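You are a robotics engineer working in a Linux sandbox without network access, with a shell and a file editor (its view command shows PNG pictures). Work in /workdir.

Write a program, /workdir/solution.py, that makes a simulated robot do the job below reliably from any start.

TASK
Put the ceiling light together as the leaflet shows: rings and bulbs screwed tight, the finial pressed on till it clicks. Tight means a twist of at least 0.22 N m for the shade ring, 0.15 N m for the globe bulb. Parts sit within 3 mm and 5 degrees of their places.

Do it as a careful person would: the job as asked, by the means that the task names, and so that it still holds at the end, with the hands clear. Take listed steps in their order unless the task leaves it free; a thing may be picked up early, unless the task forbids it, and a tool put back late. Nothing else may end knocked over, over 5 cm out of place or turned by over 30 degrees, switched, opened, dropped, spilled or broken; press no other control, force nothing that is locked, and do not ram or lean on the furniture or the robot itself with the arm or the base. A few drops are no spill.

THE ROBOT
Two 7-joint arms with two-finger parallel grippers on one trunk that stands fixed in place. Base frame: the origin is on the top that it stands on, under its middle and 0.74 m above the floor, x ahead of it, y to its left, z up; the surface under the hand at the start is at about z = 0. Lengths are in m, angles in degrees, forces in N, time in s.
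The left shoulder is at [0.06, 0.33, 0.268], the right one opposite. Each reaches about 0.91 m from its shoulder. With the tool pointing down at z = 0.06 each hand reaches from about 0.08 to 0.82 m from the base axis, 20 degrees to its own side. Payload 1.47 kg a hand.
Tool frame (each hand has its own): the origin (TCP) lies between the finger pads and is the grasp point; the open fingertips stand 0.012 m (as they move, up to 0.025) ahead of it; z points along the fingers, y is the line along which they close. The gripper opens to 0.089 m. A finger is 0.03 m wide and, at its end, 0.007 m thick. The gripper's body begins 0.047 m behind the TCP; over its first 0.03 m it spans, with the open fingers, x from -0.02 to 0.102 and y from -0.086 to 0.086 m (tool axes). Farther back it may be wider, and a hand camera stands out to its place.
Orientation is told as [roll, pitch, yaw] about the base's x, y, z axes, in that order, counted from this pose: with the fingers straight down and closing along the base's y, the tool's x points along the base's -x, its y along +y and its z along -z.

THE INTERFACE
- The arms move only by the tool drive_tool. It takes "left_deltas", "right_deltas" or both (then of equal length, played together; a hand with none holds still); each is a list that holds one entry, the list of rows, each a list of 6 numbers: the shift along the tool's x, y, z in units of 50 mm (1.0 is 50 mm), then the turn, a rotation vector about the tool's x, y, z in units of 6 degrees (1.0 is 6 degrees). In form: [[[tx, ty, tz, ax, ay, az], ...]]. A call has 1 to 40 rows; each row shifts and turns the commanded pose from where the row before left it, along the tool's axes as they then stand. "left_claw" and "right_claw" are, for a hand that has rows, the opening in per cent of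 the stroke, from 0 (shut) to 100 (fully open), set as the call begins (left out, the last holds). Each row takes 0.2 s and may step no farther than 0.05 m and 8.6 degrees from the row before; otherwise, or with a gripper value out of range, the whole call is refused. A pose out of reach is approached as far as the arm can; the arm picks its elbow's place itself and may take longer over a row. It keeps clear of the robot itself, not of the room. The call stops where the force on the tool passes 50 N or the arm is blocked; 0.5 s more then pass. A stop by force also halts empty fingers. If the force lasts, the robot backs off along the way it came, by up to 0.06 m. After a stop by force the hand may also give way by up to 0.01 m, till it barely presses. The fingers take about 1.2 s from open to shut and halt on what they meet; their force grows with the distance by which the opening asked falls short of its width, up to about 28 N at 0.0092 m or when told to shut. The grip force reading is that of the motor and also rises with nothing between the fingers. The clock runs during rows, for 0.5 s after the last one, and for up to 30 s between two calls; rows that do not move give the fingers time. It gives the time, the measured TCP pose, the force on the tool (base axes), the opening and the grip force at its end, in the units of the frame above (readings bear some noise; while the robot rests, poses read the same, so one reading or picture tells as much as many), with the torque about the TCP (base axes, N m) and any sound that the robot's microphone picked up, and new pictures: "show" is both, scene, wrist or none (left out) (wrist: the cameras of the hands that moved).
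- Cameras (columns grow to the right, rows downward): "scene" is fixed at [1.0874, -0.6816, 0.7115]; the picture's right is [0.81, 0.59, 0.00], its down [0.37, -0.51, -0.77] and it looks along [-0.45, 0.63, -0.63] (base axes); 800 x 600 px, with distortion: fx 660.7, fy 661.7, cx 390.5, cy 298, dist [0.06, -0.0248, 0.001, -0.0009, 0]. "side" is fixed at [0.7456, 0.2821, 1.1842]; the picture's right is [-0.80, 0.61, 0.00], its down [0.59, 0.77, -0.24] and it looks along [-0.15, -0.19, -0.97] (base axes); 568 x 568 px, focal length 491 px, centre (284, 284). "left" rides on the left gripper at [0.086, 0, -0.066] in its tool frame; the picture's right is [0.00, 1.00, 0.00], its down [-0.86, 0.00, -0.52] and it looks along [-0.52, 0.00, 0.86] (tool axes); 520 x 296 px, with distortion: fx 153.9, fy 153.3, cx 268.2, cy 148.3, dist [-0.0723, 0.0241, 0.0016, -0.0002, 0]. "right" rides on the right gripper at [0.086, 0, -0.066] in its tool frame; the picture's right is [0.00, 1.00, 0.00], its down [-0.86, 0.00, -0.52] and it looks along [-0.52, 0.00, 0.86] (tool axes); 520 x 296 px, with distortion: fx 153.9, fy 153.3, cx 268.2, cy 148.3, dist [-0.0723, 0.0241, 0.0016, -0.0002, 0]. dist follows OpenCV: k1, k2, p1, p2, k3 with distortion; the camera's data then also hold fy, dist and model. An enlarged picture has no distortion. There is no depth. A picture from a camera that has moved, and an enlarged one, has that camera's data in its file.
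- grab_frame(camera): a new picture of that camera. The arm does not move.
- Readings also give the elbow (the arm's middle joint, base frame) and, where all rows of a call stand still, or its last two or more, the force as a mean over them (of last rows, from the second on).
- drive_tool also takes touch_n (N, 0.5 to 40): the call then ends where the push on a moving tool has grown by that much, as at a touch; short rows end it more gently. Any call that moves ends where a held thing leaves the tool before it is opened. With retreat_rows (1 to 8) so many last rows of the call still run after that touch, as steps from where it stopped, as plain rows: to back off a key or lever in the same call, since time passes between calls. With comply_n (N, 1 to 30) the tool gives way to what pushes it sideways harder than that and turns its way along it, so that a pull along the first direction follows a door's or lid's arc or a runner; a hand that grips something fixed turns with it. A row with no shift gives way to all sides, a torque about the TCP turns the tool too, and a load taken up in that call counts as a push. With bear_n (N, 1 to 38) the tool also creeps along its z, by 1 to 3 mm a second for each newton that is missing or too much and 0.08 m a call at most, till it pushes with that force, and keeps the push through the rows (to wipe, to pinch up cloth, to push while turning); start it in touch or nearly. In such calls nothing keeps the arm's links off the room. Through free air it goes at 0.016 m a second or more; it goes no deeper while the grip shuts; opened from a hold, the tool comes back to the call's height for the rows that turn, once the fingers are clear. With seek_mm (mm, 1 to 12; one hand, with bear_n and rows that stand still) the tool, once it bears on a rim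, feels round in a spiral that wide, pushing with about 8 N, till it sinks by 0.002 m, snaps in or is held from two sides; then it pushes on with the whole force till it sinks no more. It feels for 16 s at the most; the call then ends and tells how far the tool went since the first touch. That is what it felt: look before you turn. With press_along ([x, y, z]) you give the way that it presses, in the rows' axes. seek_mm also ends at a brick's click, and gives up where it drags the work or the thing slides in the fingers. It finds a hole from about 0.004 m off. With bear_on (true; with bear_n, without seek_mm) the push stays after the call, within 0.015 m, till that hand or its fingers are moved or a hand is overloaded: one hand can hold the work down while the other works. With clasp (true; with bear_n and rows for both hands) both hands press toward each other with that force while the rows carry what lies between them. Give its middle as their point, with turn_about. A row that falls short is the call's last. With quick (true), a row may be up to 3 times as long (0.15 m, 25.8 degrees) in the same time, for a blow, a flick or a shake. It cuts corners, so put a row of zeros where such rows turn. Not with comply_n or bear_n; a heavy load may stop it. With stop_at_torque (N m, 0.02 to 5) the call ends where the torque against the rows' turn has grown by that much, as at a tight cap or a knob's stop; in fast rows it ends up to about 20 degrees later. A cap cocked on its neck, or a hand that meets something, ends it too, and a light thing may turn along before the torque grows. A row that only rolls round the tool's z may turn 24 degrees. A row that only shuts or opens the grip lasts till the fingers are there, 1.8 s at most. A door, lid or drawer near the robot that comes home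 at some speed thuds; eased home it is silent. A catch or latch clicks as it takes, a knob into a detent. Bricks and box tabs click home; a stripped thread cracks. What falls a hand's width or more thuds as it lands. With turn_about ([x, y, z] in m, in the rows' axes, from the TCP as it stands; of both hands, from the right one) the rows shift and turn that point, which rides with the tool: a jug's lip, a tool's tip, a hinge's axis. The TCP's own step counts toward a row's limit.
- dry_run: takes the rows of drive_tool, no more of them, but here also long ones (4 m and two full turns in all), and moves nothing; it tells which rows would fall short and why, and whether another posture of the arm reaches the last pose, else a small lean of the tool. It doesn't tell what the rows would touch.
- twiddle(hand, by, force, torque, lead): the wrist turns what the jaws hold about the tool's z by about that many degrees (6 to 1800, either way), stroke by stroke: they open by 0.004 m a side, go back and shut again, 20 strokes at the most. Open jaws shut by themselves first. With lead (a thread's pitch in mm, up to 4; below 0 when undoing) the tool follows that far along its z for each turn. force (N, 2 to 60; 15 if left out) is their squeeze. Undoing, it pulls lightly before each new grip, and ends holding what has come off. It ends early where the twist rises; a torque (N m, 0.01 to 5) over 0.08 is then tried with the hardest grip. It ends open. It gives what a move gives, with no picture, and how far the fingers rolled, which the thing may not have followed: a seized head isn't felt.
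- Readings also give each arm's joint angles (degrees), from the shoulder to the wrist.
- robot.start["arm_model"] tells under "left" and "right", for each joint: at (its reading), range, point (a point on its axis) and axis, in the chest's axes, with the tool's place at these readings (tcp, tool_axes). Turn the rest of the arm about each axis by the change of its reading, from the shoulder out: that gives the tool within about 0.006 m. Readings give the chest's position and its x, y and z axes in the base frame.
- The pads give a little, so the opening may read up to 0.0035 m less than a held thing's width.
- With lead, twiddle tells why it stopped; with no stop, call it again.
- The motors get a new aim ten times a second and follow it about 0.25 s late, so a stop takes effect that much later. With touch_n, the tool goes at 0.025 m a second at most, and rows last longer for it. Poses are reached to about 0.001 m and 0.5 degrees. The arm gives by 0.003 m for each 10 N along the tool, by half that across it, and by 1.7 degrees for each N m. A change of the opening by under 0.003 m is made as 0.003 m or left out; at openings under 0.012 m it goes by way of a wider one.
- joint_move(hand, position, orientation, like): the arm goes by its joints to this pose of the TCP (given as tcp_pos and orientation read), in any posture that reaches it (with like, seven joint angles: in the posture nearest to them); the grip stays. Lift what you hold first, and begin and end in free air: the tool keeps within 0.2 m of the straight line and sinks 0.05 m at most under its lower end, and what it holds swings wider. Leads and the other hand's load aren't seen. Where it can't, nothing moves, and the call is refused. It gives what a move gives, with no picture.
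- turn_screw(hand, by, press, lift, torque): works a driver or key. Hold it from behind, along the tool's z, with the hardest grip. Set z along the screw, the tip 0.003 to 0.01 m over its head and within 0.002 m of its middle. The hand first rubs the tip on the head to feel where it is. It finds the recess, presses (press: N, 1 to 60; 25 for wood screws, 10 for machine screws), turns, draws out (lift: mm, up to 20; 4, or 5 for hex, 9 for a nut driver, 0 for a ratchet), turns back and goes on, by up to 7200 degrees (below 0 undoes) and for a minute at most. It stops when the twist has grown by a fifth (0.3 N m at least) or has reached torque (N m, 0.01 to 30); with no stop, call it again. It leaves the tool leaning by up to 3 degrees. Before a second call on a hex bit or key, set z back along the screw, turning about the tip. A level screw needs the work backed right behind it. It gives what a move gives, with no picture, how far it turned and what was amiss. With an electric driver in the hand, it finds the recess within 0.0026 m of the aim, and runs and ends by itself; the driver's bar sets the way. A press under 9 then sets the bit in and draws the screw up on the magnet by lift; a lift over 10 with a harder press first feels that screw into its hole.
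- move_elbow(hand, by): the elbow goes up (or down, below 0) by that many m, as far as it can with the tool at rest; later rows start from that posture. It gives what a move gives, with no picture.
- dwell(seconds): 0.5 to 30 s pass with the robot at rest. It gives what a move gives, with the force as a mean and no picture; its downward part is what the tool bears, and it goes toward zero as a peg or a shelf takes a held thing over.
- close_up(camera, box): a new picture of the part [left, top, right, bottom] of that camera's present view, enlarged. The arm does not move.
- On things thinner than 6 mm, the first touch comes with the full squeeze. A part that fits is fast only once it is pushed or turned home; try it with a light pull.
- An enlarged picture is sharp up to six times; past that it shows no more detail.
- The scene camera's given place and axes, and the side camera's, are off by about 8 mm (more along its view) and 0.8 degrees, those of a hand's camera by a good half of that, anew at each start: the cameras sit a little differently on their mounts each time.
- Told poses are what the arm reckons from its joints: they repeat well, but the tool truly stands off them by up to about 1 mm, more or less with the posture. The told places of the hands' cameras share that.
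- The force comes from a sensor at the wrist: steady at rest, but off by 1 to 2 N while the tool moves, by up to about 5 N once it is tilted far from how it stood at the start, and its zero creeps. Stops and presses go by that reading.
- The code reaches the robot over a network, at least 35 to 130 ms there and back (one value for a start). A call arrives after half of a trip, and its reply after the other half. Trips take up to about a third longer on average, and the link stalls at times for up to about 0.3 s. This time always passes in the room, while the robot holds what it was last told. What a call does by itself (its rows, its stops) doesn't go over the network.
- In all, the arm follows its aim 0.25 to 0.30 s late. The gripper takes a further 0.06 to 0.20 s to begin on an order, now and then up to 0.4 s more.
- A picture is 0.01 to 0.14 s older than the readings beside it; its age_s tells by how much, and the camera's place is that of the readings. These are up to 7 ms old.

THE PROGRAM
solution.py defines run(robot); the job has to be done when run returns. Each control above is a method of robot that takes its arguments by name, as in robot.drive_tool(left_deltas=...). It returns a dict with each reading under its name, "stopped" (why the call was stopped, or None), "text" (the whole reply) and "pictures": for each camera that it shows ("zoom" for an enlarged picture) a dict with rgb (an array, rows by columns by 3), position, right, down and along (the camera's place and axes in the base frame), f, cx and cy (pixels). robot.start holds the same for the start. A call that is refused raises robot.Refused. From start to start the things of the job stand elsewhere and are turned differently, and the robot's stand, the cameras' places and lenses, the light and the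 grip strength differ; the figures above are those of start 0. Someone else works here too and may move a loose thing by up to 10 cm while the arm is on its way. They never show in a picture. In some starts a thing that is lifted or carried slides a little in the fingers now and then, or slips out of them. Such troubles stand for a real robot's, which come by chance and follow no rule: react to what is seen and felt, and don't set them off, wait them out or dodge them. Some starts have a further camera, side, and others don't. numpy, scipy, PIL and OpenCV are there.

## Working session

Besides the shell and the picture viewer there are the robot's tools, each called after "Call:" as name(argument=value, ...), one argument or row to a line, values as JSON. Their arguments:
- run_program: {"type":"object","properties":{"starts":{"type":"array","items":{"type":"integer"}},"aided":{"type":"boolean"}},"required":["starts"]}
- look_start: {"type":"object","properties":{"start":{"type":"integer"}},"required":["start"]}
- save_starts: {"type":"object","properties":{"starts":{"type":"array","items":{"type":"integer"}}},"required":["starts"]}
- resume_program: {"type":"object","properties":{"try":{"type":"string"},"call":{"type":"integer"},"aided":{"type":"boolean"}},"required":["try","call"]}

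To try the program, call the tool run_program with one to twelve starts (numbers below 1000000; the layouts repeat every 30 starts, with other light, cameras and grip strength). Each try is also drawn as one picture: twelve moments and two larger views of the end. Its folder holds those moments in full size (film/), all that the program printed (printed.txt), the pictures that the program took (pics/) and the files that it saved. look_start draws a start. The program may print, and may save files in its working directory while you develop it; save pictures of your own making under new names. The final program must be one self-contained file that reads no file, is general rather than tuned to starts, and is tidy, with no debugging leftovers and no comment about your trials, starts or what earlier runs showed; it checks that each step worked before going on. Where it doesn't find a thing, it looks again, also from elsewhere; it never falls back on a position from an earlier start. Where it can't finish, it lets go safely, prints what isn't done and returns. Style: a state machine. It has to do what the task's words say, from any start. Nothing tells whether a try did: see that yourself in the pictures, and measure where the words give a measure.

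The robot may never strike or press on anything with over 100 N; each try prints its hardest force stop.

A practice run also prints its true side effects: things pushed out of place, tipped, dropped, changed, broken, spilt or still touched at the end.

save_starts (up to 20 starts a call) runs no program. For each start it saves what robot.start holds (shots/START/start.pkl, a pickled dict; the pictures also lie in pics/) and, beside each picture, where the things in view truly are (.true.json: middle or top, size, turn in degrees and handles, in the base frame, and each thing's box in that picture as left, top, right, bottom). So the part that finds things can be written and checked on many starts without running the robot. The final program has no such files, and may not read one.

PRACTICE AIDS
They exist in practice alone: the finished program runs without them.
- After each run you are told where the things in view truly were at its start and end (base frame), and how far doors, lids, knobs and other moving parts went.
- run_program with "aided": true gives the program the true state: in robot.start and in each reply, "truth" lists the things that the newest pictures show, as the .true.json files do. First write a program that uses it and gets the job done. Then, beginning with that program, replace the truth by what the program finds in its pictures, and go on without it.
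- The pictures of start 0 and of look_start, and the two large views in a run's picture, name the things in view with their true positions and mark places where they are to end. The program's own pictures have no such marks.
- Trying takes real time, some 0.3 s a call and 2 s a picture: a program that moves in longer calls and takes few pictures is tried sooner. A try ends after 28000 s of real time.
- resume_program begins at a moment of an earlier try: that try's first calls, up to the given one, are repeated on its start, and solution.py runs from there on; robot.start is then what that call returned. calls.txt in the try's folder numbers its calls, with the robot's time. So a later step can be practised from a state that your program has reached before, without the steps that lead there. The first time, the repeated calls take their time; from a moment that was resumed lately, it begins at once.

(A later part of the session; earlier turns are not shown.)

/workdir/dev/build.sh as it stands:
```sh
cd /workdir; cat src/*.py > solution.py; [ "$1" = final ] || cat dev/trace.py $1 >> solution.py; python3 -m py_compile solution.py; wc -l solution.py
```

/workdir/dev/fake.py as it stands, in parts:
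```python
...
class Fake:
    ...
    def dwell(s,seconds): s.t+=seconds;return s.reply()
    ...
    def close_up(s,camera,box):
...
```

```bash
cd /workdir; sh dev/build.sh final >/dev/null; grep -n -A14 "PICK socket sleeve left" runs/036_start131/printed.txt | cut -c1-170 | head -24; echo; grep -n -B3 "SETBACK" runs/036_start120/printed.txt | grep -v "^--\|\] " | cut -c1-150 | head -8;  grep -n "SETBACK\|PICK shade ring\|follow.*tilt" runs/036_start120/printed.txt | tail -34 | head -26 | cut -c1-130
```

```text
54:== PICK socket sleeve left [723.4  75.6  29. ] tilt 0 cost 7.4 lean 20>45 yaw -135 open 0.069
55- [136s #82] approach
56-   follow at [722.4  74.8  29. ] err [-0.6 -1.2 -0. ] tilt 0.0/0 sup 0.82
57-   follow at [722.6  74.6  29. ] err [-0.4 -1.4  0. ] tilt 0.0/0 sup 0.77
58- [150s #91] grasp
59- [158s #94] carry
60-   load [ 0.9  0.4 12. ] slant 20.8 w 0.0485 at [723.1  74.7 188. ] err [ 0.1 -0.3 -0. ] tilt 0.8/0 sup 0.71
61-   register 0.79 yaw 0.0 at [549.8  29.2  67.9] err [-0.2 -0.8 -0.1] tilt 0.0/0
62-   load [ 0.3  0.5 12.4] slant 20.9 w 0.0485 at [597.4 111.7 129.3] err [-0.6 -0.3  0.3] tilt 0.3/1 sup 0.68
63- [165s #102] insert
64-     #102 {'touch_n': 4} z 0.0655 F [0.1, 0.1, 0.4] Tz 0.0 w 0.0485 ['stopped in row 21 (left hand): the force on the tool changed by as much as was asked; the command
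65-   inserted 0.1 lean 21>13 yaw -165 post [47.  81.4]
66- [170s #103] release
67- [173s #105] check
68-   register 0.75 yaw 0.0 at [549.9  29.1  68.2] err [-0.1 -0.9  0.2] tilt 0.0/0

93:   SETBACK approach the finial doesn't lie as it did
124-   follow None sup 0.01
125:   SETBACK approach the enamel shade doesn't lie as it did
57:   follow at [ 498.9 -209.1   29. ] err [ 0.9 -1.1 -0. ] tilt 0.0/0 sup 0.84
74:   follow at [ 425.5 -185.6   53. ] err [ 0.5 -0.6  0. ] tilt 0.0/0 sup 0.92
75:   follow at [ 425.7 -186.1   53. ] err [ 0.7 -1.1 -0. ] tilt 0.0/0 sup 0.92
92:   follow at [670.1 462.8  23.4] err [0.1 1.8 0.4] tilt 93.0/93 sup 0.66
93:   SETBACK approach the finial doesn't lie as it did
98:   follow at [668.6 461.3  23.3] err [-1.4  0.3  0.3] tilt 93.0/93 sup 0.70
99:   follow at [668.9 461.5  23.4] err [-1.1  0.5  0.4] tilt 93.0/93 sup 0.75
123:   follow at [ 410.9 -361.6   27.2] err [-1.1  0.4 -0.8] tilt 0.0/0 sup 0.74
125:   SETBACK approach the enamel shade doesn't lie as it did
131:   follow at [ 478.3 -311.    27.1] err [-0.7  0.  -0.9] tilt 0.0/0 sup 0.74
132:   follow at [ 478.1 -310.6   27.1] err [-0.9  0.4 -0.9] tilt 0.0/0 sup 0.64
149:   follow at [435.1 457.5  27.1] err [-0.9 -0.5 -0.9] tilt 0.0/0 sup 0.58
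150:   follow at [436.3 458.4  27.7] err [ 0.3  0.4 -0.3] tilt 1.4/0 sup 0.48
167:   follow at [ 669.2 -354.    27.2] err [-0.8 -0.  -0.8] tilt 0.0/0 sup 0.77
168:   follow at [ 669.3 -353.8   27.2] err [-0.7  0.2 -0.8] tilt 0.0/0 sup 0.60
183:== PICK shade ring left [568.7 421.4  20. ] tilt 0 cost 4.3 lean 0>0 yaw -90 open 0.072
185:   follow at [568.3 421.2  20. ] err [-0.7  0.2  0. ] tilt 0.0/0 sup 0.78
186:   follow at [568.2 420.9  20. ] err [-0.8 -0.1 -0. ] tilt 0.0/0 sup 0.71
204:== PICK shade ring left [573.5 323.3  20. ] tilt 0 cost 7.3 lean 0>0 yaw 30 open 0.072
206:   follow at [573.3 324.2  20. ] err [-0.7  1.2 -0. ] tilt 0.0/0 sup 0.72
207:   follow at [574.  325.2  20. ] err [0.  2.2 0. ] tilt 0.0/0 sup 0.71
225:== PICK shade ring left [679.6 325.3  20. ] tilt 0 cost 8.9 lean 0>0 yaw 60 open 0.072
227:   follow at [678.8 325.8  20. ] err [-1.2  0.8  0. ] tilt 0.0/0 sup 0.70
228:   follow at [679.1 327.5  20. ] err [-0.9  2.5  0. ] tilt 0.0/0 sup 0.71
248:   follow at [563.7 236.2  50. ] err [-1.3  1.2 -0. ] tilt 0.0/0 sup 0.81
249:   follow at [563.8 236.7  50. ] err [-1.2  1.7 -0. ] tilt 0.0/0 sup 0.73
```

```bash
cd /workdir; sed -n '350,366p;390,402p' runs/034_start120/calls.txt | awk '{printf "%s:%s@%d ",$1,substr($4,1,2),$2}'; echo; sed -n 60,111p src/60_planner.py; sed -n 208,252p src/60_planner.py
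cat > solution.py <<'E'
import pickle
def run(robot):
    s=robot.start
    for h in ('left','right'):
        print(h,[s.get(f'{h}_{k}') for k in ('tcp_pos','orientation','ft_force','grip_width','grasp_force','joint angles')])
    print(s.get('stopped'),[l for l in s['text'].splitlines() if l.startswith(('heard','the ','stopped'))])
    r=robot.dwell(seconds=1)
    print([r.get(f'left_{k}') for k in ('tcp_pos','ft_force','grip_width','grasp_force')])
    pickle.dump(r,open('r.pkl','wb'))
    robot.close_up(camera='left',box=[150,60,390,260])
E
```

```text
350:dr@609 351:dr@610 352:dr@611 353:dr@612 354:dr@613 355:dr@614 356:dr@617 357:dr@619 358:cl@619 359:cl@619 360:cl@619 361:dw@630 362:cl@630 363:cl@630 364:dw@640 365:cl@640 366:cl@641 390:cl@730 391:dw@742 392:cl@742 393:cl@742 394:jo@756 395:dr@757 396:cl@758 397:cl@758 398:cl@758 399:dr@760 400:cl@760 401:cl@760 402:dr@763 
    load = part.within(tool.inverse())
    return load.nudged(0.0, np.pi * load.pose.R[:, 0]) if part.shape.two_ended and load.tilt < 90 else load


class Planner:
    """Finds grasps, placings and ways for one arm, while the other waits at its lookout."""

    def __init__(self, world, arm, without=()):
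        self.world, self.arm = world, arm
        idle = next(other for other in arm.rig.arms if other is not arm)
        bodies = [body for body in world.bodies() if body not in without and body.shape is not WORK_BOARD.shape]
        bodies += [piece.within(idle.lookout) for piece in hand_boxes(FULL_OPENING)]
        bodies += idle.model.limbs(idle.model.solve(idle.lookout))
        self.points = np.concatenate([body.skin(0.005 if isinstance(body.shape, Lathe) else 0.012) for body in bodies])
        self.index = cKDTree(self.points, balanced_tree=False)
        self.sparse = self.points[np.unique(np.round(self.points / 0.012), axis=0, return_index=True)[1]]

    def elbow_room(self, pieces):
        """How far these limbs or loads keep from everything."""
        lowest = min(min(piece.pose.p[2], piece.point(piece.shape.height)[2]) - piece.shape.radius for piece in pieces)
        return clearance(self.sparse[self.sparse[:, 2] > lowest - 0.025], pieces)

    def room(self, tool, *widths):
        """How far the hand keeps from everything, at each of these openings; 0 if it meets the bench."""
        if min(self.world.headroom(tool.outward(hand_points(width)), 0.002) for width in widths) < 0.001:
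            return 0.0
        local = tool.inward(self.points[self.index.query_ball_point(tool.outward([0.01, 0, -0.09]), 0.14)])
        local = local[(local[:, 2] < 0.05) & (abs(local[:, 1]) < 0.11) & (abs(local[:, 0] - 0.025) < 0.11)]
        return min(0.025, *(clearance(local, hand_boxes(width)) for width in widths))

    def stance(self, high, low=None, rolling=False):
        """The best posture in which to come to a pose, go down to another and maybe roll the wrist there."""
        model, options = self.arm.model, [Stance(np.inf, None)]
        for twist in (0, -25, 25, -50, -155, -130):
            postures = [model.solve(pose, twist) for pose in (high, low) if pose]
            if rolling and postures[-1] is not None:
                postures += [model.solve(low, rolled, margin=2) for rolled in model.rolled_twists(postures[-1])]
            if any(joints is None for joints in postures):
                if not twist and any(joints is None for joints in postures[:2]):
                    break
                continue
            if np.ptp(postures[:2], axis=0).max() > 50:
                continue
            gap = min(self.elbow_room(model.limbs(joints)) for joints in postures)
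            swing, _, _, elbow, _, wrist, _ = np.transpose(postures)
            stretched, folded, straight = (50 - min(elbow)) / 20, (max(elbow) - 150) / 15, (25 - min(wrist)) / 10
            # Till the leaflet has been found, the shoulder's bulge is best turned backward.
            tight = max((0.025 - gap) / 0.008, 0 if self.world.leaflet else (25 - min(swing)) / 8)
            cost = (np.maximum([stretched, folded, straight, tight], 0) ** 2).sum() + (twist / 50) ** 2
            options.append(Stance(cost if gap > 0.004 else np.inf, postures[0]))
            if tight <= 0:
                break
        """The easiest of these poses with the fingers pointing down."""
        return min((Pose(point, tool_axes(yaw)) for point in points for yaw in yaws), key=self.strain)

    def route(self, start, end, load):
        """The postures between these two by which the arm keeps clear of everything, if need be narrowly."""
        for allowance in (0.0, 0.009, 0.014):
            vias = self._vias(start, end, load, allowance)
            if vias is not None:
                return vias
        raise Setback("there is no clear way for the arm")

    def _vias(self, start, end, load, allowance, depth=3):
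        model, postures = self.arm.model, np.linspace(start, end, 3 + int(abs(end - start).max() / 8))
        tools = [model.forward(joints)[0] for joints in postures]
        gaps = [min(self.room(tool, self.arm.width), self.elbow_room(model.limbs(joints)) + allowance,
                    self.elbow_room([load.within(tool)]) if load else 1.0) for joints, tool in zip(postures, tools)]
        track = np.array([tool.p for tool in tools])
        heights, bow = track[:, 2], np.linalg.norm(track - np.linspace(track[0], track[-1], len(track)), axis=1).max()
        if min(gaps) >= min(0.015, gaps[0], gaps[-1]) and min(heights) > min(heights[[0, -1]]) - 0.035 and bow < 0.18:
            return []
        if not depth:
            return None
        via = (start + end) / 2
        if not allowance and self.elbow_room(model.limbs(via)) < 0.02:
            via[:3] += [15, 0, -15]
        height, top = model.forward(via)[0].p[2], max(heights[[0, -1]])
        bend = np.degrees((height - np.clip(height, top, top + 0.05) - 0.03) / 0.4)
        via = np.clip(via + [0, 0, 0, bend, 0, -bend * np.cos(np.radians(via[4])), 0], model.low + 5, model.high - 5)
        before, after = (self._vias(*ends, load, allowance, depth - 1) for ends in ((start, via), (via, end)))
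        return None if before is None or after is None else before + [via] + after


def first_of_best_plan(offers, parts, posts):
    """Share the posts out among the parts at the least cost, and give the easiest pick of that plan."""
    best = {(part, post): cheapest(pick for pick in offers if pick.part is part and pick.post is post)
            for part in parts for post in posts}
    plans = [[best[pair] for pair in zip(parts, order)] for order in itertools.permutations(posts)]
    return cheapest(min(plans, key=lambda plan: sum(pick.cost if pick else 100 for pick in plan)))


def cheapest(options):
    return min((option for option in options if option and np.isfinite(option.cost)),
               key=lambda option: option.cost, default=None)
```

Call:
resume_program(
  try="035_start131",
  call=90,
)

```text
start 131: the program ran to its end; ended at 162 s after 2 calls; force stops 0; side effects: cl sleeve0 is still touched; picture: runs/037_start131/film.png
truly, at the start (base frame, m): socket sleeve middle [0.723, 0.076, 0.029], turned 90.0 degrees; enamel shade middle [0.646, -0.369, 0.028], turned -128.0 degrees; socket sleeve middle [0.701, -0.152, 0.029], turned -108.0 degrees; enamel shade middle [0.36, -0.32, 0.023], turned 71.0 degrees; socket sleeve middle [0.506, -0.217, 0.029], turned 62.0 degrees; enamel shade middle [0.407, 0.409, 0.028], turned 76.0 degrees; stem tube middle [0.425, -0.185, 0.053], turned 90.0 degrees; shade ring middle [0.595, 0.325, 0.02], turned 90.0 degrees; shade ring middle [0.646, 0.465, 0.02], turned 27.0 degrees; shade ring middle [0.68, 0.325, 0.02], turned 90.0 degrees; globe bulb middle [0.665, 0.235, 0.05], turned 90.0 degrees; globe bulb middle [0.565, 0.235, 0.05], turned 90.0 degrees; globe bulb middle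 [0.481, 0.269, 0.031], turned -81.0 degrees; finial middle [0.722, 0.127, 0.023], turned -158.0 degrees; light leaflet middle [0.232, 0.025, 0.133], turned 80.0 degrees; lamp canopy middle [0.55, 0.03, 0.068], turned 90.0 degrees
truly, at the end (base frame, m): socket sleeve middle [0.723, 0.075, 0.029], turned 90.0 degrees; enamel shade middle [0.646, -0.369, 0.028], turned -128.0 degrees; socket sleeve middle [0.455, 0.03, 0.049], turned -48.0 degrees; enamel shade middle [0.36, -0.32, 0.023], turned 71.0 degrees; socket sleeve middle [0.597, -0.052, 0.049], turned 107.0 degrees; enamel shade middle [0.407, 0.409, 0.028], turned 76.0 degrees; stem tube middle [0.425, -0.185, 0.053], turned 90.0 degrees; shade ring middle [0.595, 0.325, 0.02], turned 90.0 degrees; shade ring middle [0.646, 0.465, 0.02], turned 27.0 degrees; shade ring middle [0.68, 0.325, 0.02], turned 90.0 degrees; globe bulb middle [0.665, 0.235, 0.05], turned 90.0 degrees; globe bulb middle [0.565, 0.235, 0.05], turned 90.0 degrees; globe bulb middle [0.481, 0.269, 0.031], turned -81.0 degrees; finial middle [0.723, 0.125, 0.023], turned -83.0 degrees; lamp work board middle [0.555, 0.03, 0.015], turned 90.0 degrees; lamp canopy middle [0.55, 0.03, 0.068], turned 90.0 degrees
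left [[0.7202, 0.0723, 0.0456], [0.0, 20.0, -135.2], [-0.2, -0.3, 0.2], 0.0485, 27.1, [28.2, 56.1, -3.0, 65.6, -20.6, 53.6, 83.1]]
right [[0.5001, -0.4799, 0.2998], [0.0, -0.2, 90.1], [-0.2, 0.0, -0.2], 0.0621, 0.1, [-2.7, -2.8, -15.8, 108.2, -0.6, 74.6, 71.5]]
None []
[[0.7202, 0.0723, 0.0456], [-0.3, -0.2, 0.1], 0.0485, 27.6]
```

Call:
resume_program(
  try="035_start131",
  call=91,
  aided=true,
)

```text
start 131: the program ran to its end; ended at 165 s after 2 calls; force stops 0; side effects: cl sleeve0 is still touched; picture: runs/038_start131/film.png
truly, at the start (base frame, m): socket sleeve middle [0.723, 0.076, 0.029], turned 90.0 degrees; enamel shade middle [0.646, -0.369, 0.028], turned -128.0 degrees; socket sleeve middle [0.701, -0.152, 0.029], turned -108.0 degrees; enamel shade middle [0.36, -0.32, 0.023], turned 71.0 degrees; socket sleeve middle [0.506, -0.217, 0.029], turned 62.0 degrees; enamel shade middle [0.407, 0.409, 0.028], turned 76.0 degrees; stem tube middle [0.425, -0.185, 0.053], turned 90.0 degrees; shade ring middle [0.595, 0.325, 0.02], turned 90.0 degrees; shade ring middle [0.646, 0.465, 0.02], turned 27.0 degrees; shade ring middle [0.68, 0.325, 0.02], turned 90.0 degrees; globe bulb middle [0.665, 0.235, 0.05], turned 90.0 degrees; globe bulb middle [0.565, 0.235, 0.05], turned 90.0 degrees; globe bulb middle [0.481, 0.269, 0.031], turned -81.0 degrees; finial middle [0.722, 0.127, 0.023], turned -158.0 degrees; light leaflet middle [0.232, 0.025, 0.133], turned 80.0 degrees; lamp canopy middle [0.55, 0.03, 0.068], turned 90.0 degrees
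truly, at the end (base frame, m): socket sleeve middle [0.723, 0.075, 0.187], turned 90.0 degrees; enamel shade middle [0.646, -0.369, 0.028], turned -128.0 degrees; socket sleeve middle [0.455, 0.03, 0.049], turned -48.0 degrees; enamel shade middle [0.36, -0.32, 0.023], turned 71.0 degrees; socket sleeve middle [0.597, -0.052, 0.049], turned 107.0 degrees; enamel shade middle [0.407, 0.409, 0.028], turned 76.0 degrees; stem tube middle [0.425, -0.185, 0.053], turned 90.0 degrees; shade ring middle [0.595, 0.325, 0.02], turned 90.0 degrees; shade ring middle [0.646, 0.465, 0.02], turned 27.0 degrees; shade ring middle [0.68, 0.325, 0.02], turned 90.0 degrees; globe bulb middle [0.665, 0.235, 0.05], turned 90.0 degrees; globe bulb middle [0.565, 0.235, 0.05], turned 90.0 degrees; globe bulb middle [0.481, 0.269, 0.031], turned -81.0 degrees; finial middle [0.723, 0.125, 0.023], turned -83.0 degrees; lamp canopy middle [0.55, 0.03, 0.068], turned 90.0 degrees; lamp work board middle [0.555, 0.03, 0.015], turned 90.0 degrees
left [[0.7198, 0.0721, 0.2046], [0.0, 20.0, -135.2], [-0.3, -0.1, -0.2], 0.0485, 27.2, [28.6, 47.7, -2.7, 54.5, -17.9, 72.2, 76.4]]
right [[0.5004, -0.4797, 0.2996], [0.0, -0.2, 90.1], [-0.2, 0.2, -0.2], 0.0621, 0.0, [-2.7, -2.8, -15.8, 108.2, -0.6, 74.6, 71.5]]
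None []
[[0.7198, 0.0723, 0.2041], [-0.5, 0.1, -0.3], 0.0485, 27.7]
```

```bash
cd /workdir; sh dev/build.sh final; grep -c "development trace" solution.py; wc -l solution.py; diff -r src src_033 && echo same
```

```text
1866 solution.py
0
1866 solution.py
same
tipped benchmark all OK (<=4mm); next spot_lamp margin, surv.py, then unaided 50-59
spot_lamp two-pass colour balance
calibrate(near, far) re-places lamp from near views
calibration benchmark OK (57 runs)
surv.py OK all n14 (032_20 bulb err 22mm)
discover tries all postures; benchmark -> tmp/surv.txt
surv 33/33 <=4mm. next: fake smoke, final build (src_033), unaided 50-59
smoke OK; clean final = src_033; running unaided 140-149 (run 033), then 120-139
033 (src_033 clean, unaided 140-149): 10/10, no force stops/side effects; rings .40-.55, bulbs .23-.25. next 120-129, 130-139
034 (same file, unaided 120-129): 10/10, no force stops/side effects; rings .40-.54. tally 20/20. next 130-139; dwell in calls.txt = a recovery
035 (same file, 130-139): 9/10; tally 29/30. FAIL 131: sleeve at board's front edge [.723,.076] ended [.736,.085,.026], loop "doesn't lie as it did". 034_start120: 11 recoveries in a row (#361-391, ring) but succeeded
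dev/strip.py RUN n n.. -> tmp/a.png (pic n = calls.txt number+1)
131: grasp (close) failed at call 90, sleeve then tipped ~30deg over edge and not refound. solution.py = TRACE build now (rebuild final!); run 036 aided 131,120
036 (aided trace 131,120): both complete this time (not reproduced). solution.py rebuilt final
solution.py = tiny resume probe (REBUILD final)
```

```bash
cd /workdir; cat src/10_geometry.py src/20_shapes.py src/25_kit.py
```

```text
"""Puts the ceiling light together in the leaflet's order: sleeves, stem tube, finial, shades, rings, bulbs.

The lamp and the parts are found by fitting their shapes to the pictures. A state machine (Job, at the end)
takes one part after the other, sets it onto its post, fastens it by feel and looks whether it sits right.
"""
import collections
import enum
import functools
import itertools

import cv2
import numpy as np
from scipy.linalg import block_diag
from scipy.ndimage import gaussian_filter1d
from scipy.spatial import cKDTree
from scipy.spatial.transform import Rotation

MM = 0.001
UP = np.array([0.0, 0.0, 1.0])


class Setback(Exception):
    """A step did not go as it should."""


# ---------------------------------------------------------------- geometry

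def unit(v):
    v = np.asarray(v, float)
    return v / (np.linalg.norm(v, axis=-1, keepdims=True) + 1e-12)


def norm(v):
    return float(np.linalg.norm(v))


def turn(rotvec):
    return cv2.Rodrigues(np.asarray(rotvec, float))[0]


def spin(axis, degrees):
    return turn(unit(axis) * np.radians(degrees))


def rotvec_of(matrix):
    return Rotation.from_matrix(matrix).as_rotvec()


def angle_between(a, b):
    return float(np.degrees(np.arccos(np.clip(unit(a) @ unit(b), -1, 1))))


def aligning(a, b):
    """The smallest rotation that takes direction a to direction b."""
    axis = np.cross(unit(a), unit(b))
    if norm(axis) < 1e-9:
        axis = np.cross(a, [0.6, 0.8, 0.0])
    return spin(axis, angle_between(a, b))


def heading(degrees, rise=0.0):
    a, b = np.radians([degrees, rise])
    return np.array([np.cos(a) * np.cos(b), np.sin(a) * np.cos(b), np.sin(b)])


def bearing_of(direction):
    return float(np.degrees(np.arctan2(direction[1], direction[0])))


def circle(radius, step):
    """Angles of points that lie about one step apart on a circle."""
    count = max(8, int(2 * np.pi * radius / step))
    return np.arange(count) * (2 * np.pi / count)


def cylindrical(radius, angles, height):
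    return np.stack(np.broadcast_arrays(radius * np.cos(angles), radius * np.sin(angles), height), -1)


class Pose:
    """A rigid frame: position p and axes R (as columns)."""

    def __init__(self, p=(0, 0, 0), R=np.eye(3)):
        self.p, self.R = np.array(p, float), np.array(R, float)

    def __mul__(self, other):
        return Pose(self.p + self.R @ other.p, self.R @ other.R)

    def inverse(self):
        return Pose(-self.R.T @ self.p, self.R.T)

    def outward(self, points):
        return np.asarray(points, float) @ self.R.T + self.p

    def inward(self, points):
        return (np.asarray(points, float) - self.p) @ self.R

    def shifted(self, by):
        return Pose(self.p + by, self.R)

    def at_height(self, z):
        return Pose([self.p[0], self.p[1], z], self.R)

    def turned(self, rotation, about):
        return Pose(about + rotation @ (self.p - about), rotation @ self.R)

    def toward(self, other, share):
        swing = rotvec_of(self.R.T @ other.R)
        return Pose(self.p + share * (other.p - self.p), self.R @ turn(share * swing))

    def degrees_to(self, other):
        return float(np.degrees(norm(rotvec_of(self.R.T @ other.R))))

    @property
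    def axis(self):
        return self.R[:, 2]


# ---------------------------------------------------------------- shapes

TABLE, BOARD, BLACK, BRASS, WHITE, STEEL, GREEN, COPPER, WOOD, ROBOT, LIT_BLACK, LIT_BRASS, DIM_WHITE = range(13)
PLAIN = np.array([*range(LIT_BLACK), BLACK, BRASS, WHITE])


class Lathe:
    """A shape of revolution: rows of radius (mm), height (mm) and the material up to the next row.

    The outline runs outward along the foot, up the outside and back inward."""

    def __init__(self, outline):
        rows = np.array(outline, float)
        self.r, self.h = rows[:, 0] * MM, rows[:, 1] * MM
        self.material = rows[:-1, 2].astype(int)
        self.dr, self.dh = np.diff(self.r), np.diff(self.h)
        self.radius, self.height = self.r.max(), self.h.max()
        self.reach = np.hypot(self.r, self.h - self.height / 2).max()

    def beyond(self, points):
        """How far points, counted from the middle, lie outside the shape's bounds in each direction."""
        return np.stack([np.hypot(points[:, 0], points[:, 1]) - self.radius, abs(points[:, 2]) - self.height / 2], 1)

    def contour(self, eye, step):
        """Points and tangents of the edges that an eye may see."""
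        off_axis, bearing = np.hypot(eye[0], eye[1]) + 1e-9, np.arctan2(eye[1], eye[0])
        level = self.dh * self.r[:-1] + self.dr * (eye[2] - self.h[:-1])
        points, tangents = [], []
        for k, (r, h, dr, dh) in enumerate(zip(self.r, self.h, self.dr, self.dh)):
            if r > 0:
                a = circle(r, step)
                before, after = (self.dh[j] * off_axis * np.cos(a) > level[j] for j in (k - 1, k))
                a = bearing + a[(before != after) | (after & (self.material[k] != self.material[k - 1]))]
                points.append(cylindrical(r, a, h))
                tangents.append(cylindrical(1.0, a + np.pi / 2, 0.0))
            if abs(level[k]) < abs(dh) * off_axis:
                count = int(np.hypot(dr, dh) / step + 0.5)
                share = (np.arange(count) + 0.5) / max(count, 1)
                for a in bearing + np.array([-1, 1]) * np.arccos(level[k] / (dh * off_axis)):
                    points.append(cylindrical(r + share * dr, a, h + share * dh))
                    tangents.append(unit(cylindrical(dr, np.full(count, a), dh)))
        return np.concatenate(points), np.concatenate(tangents)

    def cast(self, eye, rays):
        """Distance to the first surface along each ray, and its material."""
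        r, h, dr = self.r[:-1], self.h[:-1], self.dr
        dh = np.where(self.dh == 0, 1e-5, self.dh)
        x, y, z = rays[:, :1], rays[:, 1:2], rays[:, 2:]
        k = dh * r + dr * (eye[2] - h)
        a = dh ** 2 * (x * x + y * y) - (dr * z) ** 2
        b = dh ** 2 * (x * eye[0] + y * eye[1]) - k * dr * z
        c = dh ** 2 * (eye[0] ** 2 + eye[1] ** 2) - k * k
        with np.errstate(all="ignore"):
            root = np.sqrt(b * b - a * c)
            t = np.stack([(-b - root) / a, (-b + root) / a])
            share = (eye[2] + t * z - h) / dh
            t = np.where((share >= 0) & (share <= 1) & (t > 0), t, np.inf).min(0)
        return t.min(1), self.material[t.argmin(1)]

    @functools.cache
    def skin(self, step):
        """Points all over the surface, with their normals and materials."""
        points, normals, materials = [], [], []
        for r, h, dr, dh, material in zip(self.r, self.h, self.dr, self.dh, self.material):
            count = int(np.hypot(dr, dh) / step + 0.8)
            for share in np.arange(count) / max(count, 1):
                a = circle(r + share * dr, step)
                points.append(cylindrical(r + share * dr, a, h + share * dh))
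                normals.append(unit(cylindrical(dh, a, -dr)))
                materials.append(np.full(len(a), PLAIN[material]))
        return np.concatenate(points), np.concatenate(normals), np.concatenate(materials)


class Block:
    """A box of one material; its size is in mm."""

    def __init__(self, size, material):
        self.half, self.material = np.array(size, float) * MM / 2, material
        self.height, self.reach = 2 * self.half[2], norm(self.half)

    def beyond(self, points):
        return abs(points) - self.half

    def _ticks(self, axis, step):
        return np.linspace(-1, 1, int(2 * self.half[axis] / step) + 2)

    def contour(self, eye, step):
        eye = eye - self.half * UP
        points, tangents = [], []
        for axis, first, second in itertools.product(range(3), (-1, 1), (-1, 1)):
            corner, way = np.roll([0, first, second], axis), np.eye(3)[axis]
            if (corner * eye > self.half).sum() == 1:
                ticks = self._ticks(axis, step)[1:-1, None]
                points.append((corner + ticks * way + UP) * self.half)
                tangents.append(np.ones_like(ticks) * way)
        return np.concatenate(points), np.concatenate(tangents)

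    def cast(self, eye, rays):
        eye = eye - self.half * UP
        with np.errstate(all="ignore"):
            t = np.stack([(-self.half - eye) / rays, (self.half - eye) / rays])
        enter, leave = t.min(0).max(1), t.max(0).min(1)
        return np.where((enter < leave) & (enter > 0), enter, np.inf), self.material

    @functools.cache
    def skin(self, step):
        points, normals = [], []
        for axis, side in itertools.product(range(3), (-1, 1)):
            face = np.array(list(itertools.product(
                *([side] if k == axis else self._ticks(k, step) for k in range(3)))))
            points.append((face + UP) * self.half)
            normals.append(np.tile(side * np.eye(3)[axis], (len(face), 1)))
        points = np.concatenate(points)
        return points, np.concatenate(normals), np.full(len(points), self.material)


class Body:
    """A shape at a pose; the pose's origin is the middle of its foot."""

    def __init__(self, shape, pose):
        self.shape, self.pose = shape, pose
        self.middle = self.point(shape.height / 2)

    def point(self, height):
        return self.pose.p + height * self.pose.axis

    @property
    def tilt(self):
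        return angle_between(self.pose.axis, UP)

    def skin(self, step):
        return self.pose.outward(self.shape.skin(step)[0])

    def within(self, frame):
        """This body, whose pose is told in that frame, in the frame's outer coordinates."""
        return Body(self.shape, frame * self.pose)

    def nudged(self, shift, swing):
        return Body(self.shape, self.pose.turned(turn(swing), self.middle).shifted(shift))

    def cast(self, eye, rays):
        """Which rays pass near, and for those the distance to the surface and its material."""
        way = self.middle - eye
        near = np.flatnonzero(way @ way - np.maximum(rays @ way, 0) ** 2 < self.shape.reach ** 2)
        if not len(near):
            return near, np.empty(0), TABLE
        return (near, *self.shape.cast(self.pose.inward(eye), rays[near] @ self.pose.R))


def first_hits(eye, rays, bodies):
    """For each ray the distance to the nearest surface, its material and its body's index."""
    distance = np.full(len(rays), np.inf)
    material, owner = np.full(len(rays), TABLE), np.full(len(rays), -1)
    for index, body in enumerate(bodies):
        near, far, kind = body.cast(eye, rays)
        if len(near):
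            front = far < distance[near]
            hit = near[front]
            distance[hit], material[hit], owner[hit] = far[front], np.broadcast_to(kind, far.shape)[front], index
    return distance, material, owner


def solid(material, *outline):
    return [(r, h, material) for r, h in outline]


def pipe(bore, outside, height, bevel, material, top):
    inner, outer = bore / 2, outside / 2
    return (solid(material, (inner + bevel, 0), (outer - 0.4, 0), (outer, 0.4))
            + solid(top, (outer, height - 0.4), (outer - 0.4, height), (inner + bevel, height))
            + solid(material, (inner, height - bevel), (inner, bevel), (inner + bevel, 0)))


# ---------------------------------------------------------------- the kit

DISH = Body(Lathe(solid(COPPER, (0, 0), (130, 0), (130, 12), (124, 20), (0, 20))), Pose())
SOCKET = Lathe(solid(BLACK, (0, 0), (18.9, 0), (18.9, 58), (17, 60), (15.5, 60), (14, 58.5), (14, 39), (0, 39)))
SOCKETS = [Body(SOCKET, Pose(0.094 * heading(angle) + 0.02 * UP)) for angle in (60, 180, 300)]
ROD = Body(Lathe(solid(STEEL, (0, 0), (5, 0), (5, 91), (4, 92), (0, 92))), Pose(0.02 * UP))

WORK_BOARD = Body(Block((340, 880, 12), BOARD), Pose([0.005, 0, -0.012]))
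CLEATS = [Body(Block((12, 80, 14), WOOD), Pose(0.138 * heading(angle), spin(UP, angle))) for angle in range(0, 360, 90)]
HOLDERS = [Body(Lathe(pipe(28.2, 40, 16, 0.8, WOOD, WOOD)), Pose([x, 0.205, 0])) for x in (-0.085, 0.015, 0.115)]
LEAFLET = Body(Block((6, 420, 300), WHITE), Pose(0.002 * UP, spin([0, 1, 0], -30)))


class Kind(Lathe):
    """A sort of part. Lengths are given in mm.

    posts: the sockets or the rod that take one each. home: the height of its foot over the post's
    foot when fitted. waist: the height and the width at which it is gripped. lying: its tilt when
    it lies on its side. tipped: its tilt when it leans on the board's edge. thread: the pitch, the
    length that is screwed, and the twist (N m) to apply."""

    def __init__(self, name, outline, posts, home, waist, lying=0, tipped=0, two_ended=False, thread=(0, 0, 0)):
        super().__init__(outline)
        self.name, self.posts, self.home = name, posts, home * MM
        self.lying, self.tipped, self.two_ended = lying, tipped, two_ended
        self.waist, self.width = np.array(waist) * MM
        self.pitch, self.thread, self.twist = np.array(thread) * [MM, MM, 1]

    def at_home(self, post):
        return Body(self, post.pose.shifted(self.home * UP))

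    def postures(self):
        """The ways in which it can rest over the origin, the upright one first."""
        tilt = self.lying or self.tipped
        bearings = range(0, 180 if self.two_ended else 360, 30) if tilt else []
        axes = [UP] + [heading(bearing, 90 - tilt) for bearing in bearings]
        bodies = [Body(self, Pose(R=aligning(UP, axis))) for axis in axes]
        return [body.within(Pose(-np.append(body.middle[:2], body.skin(0.003)[:, 2].min()))) for body in bodies]


SLEEVE = Kind("socket sleeve", pipe(39.8, 49.5, 34, 1.2, BRASS, LIT_BRASS), SOCKETS, 0, (22, 49), lying=90,
              two_ended=True)
TUBE = Kind("stem tube", pipe(11.5, 18, 82, 0.8, BRASS, BRASS), [ROD], 0, (62, 17.5), lying=90, two_ended=True)
FINIAL = Kind("finial", solid(BRASS, (0, 0), (9.1, 0), (9.5, 0.4), (9.5, 12), (11, 16))
              + solid(LIT_BRASS, (11, 24), (3, 33), (0, 33)), [ROD], 82, (20, 21.5), lying=93)
SHADE = Kind("enamel shade", solid(GREEN, (20.5, 0), (28, 0), (62.5, 13.5), (67.2, 29.3))
             + solid(DIM_WHITE, (63, 30.3), (59.5, 15.5), (28, 2.2), (20.5, 2.2), (20.5, 0)),
             SOCKETS, 34, (30, 4.5), tipped=15)
RING = Kind("shade ring", pipe(39.4, 52.5, 16, 1.6, BLACK, LIT_BLACK), SOCKETS, 37, (16, 52.5), two_ended=True,
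            thread=(3.0, 9, 0.4))
BULB = Kind("globe bulb", solid(STEEL, (0, 0), (6, 0), (12.6, 5)) + solid(WHITE, (13, 24.3), *(
    (22.5 * np.cos(a), 53.5 + 22.5 * np.sin(a)) for a in np.linspace(-0.68, np.pi / 2, 11))),
    SOCKETS, 39, (53.5, 44.8), lying=78, thread=(3.6, 7, 0.23))
LEAFLET_ORDER = (SLEEVE, TUBE, FINIAL, SHADE, RING, BULB)
```

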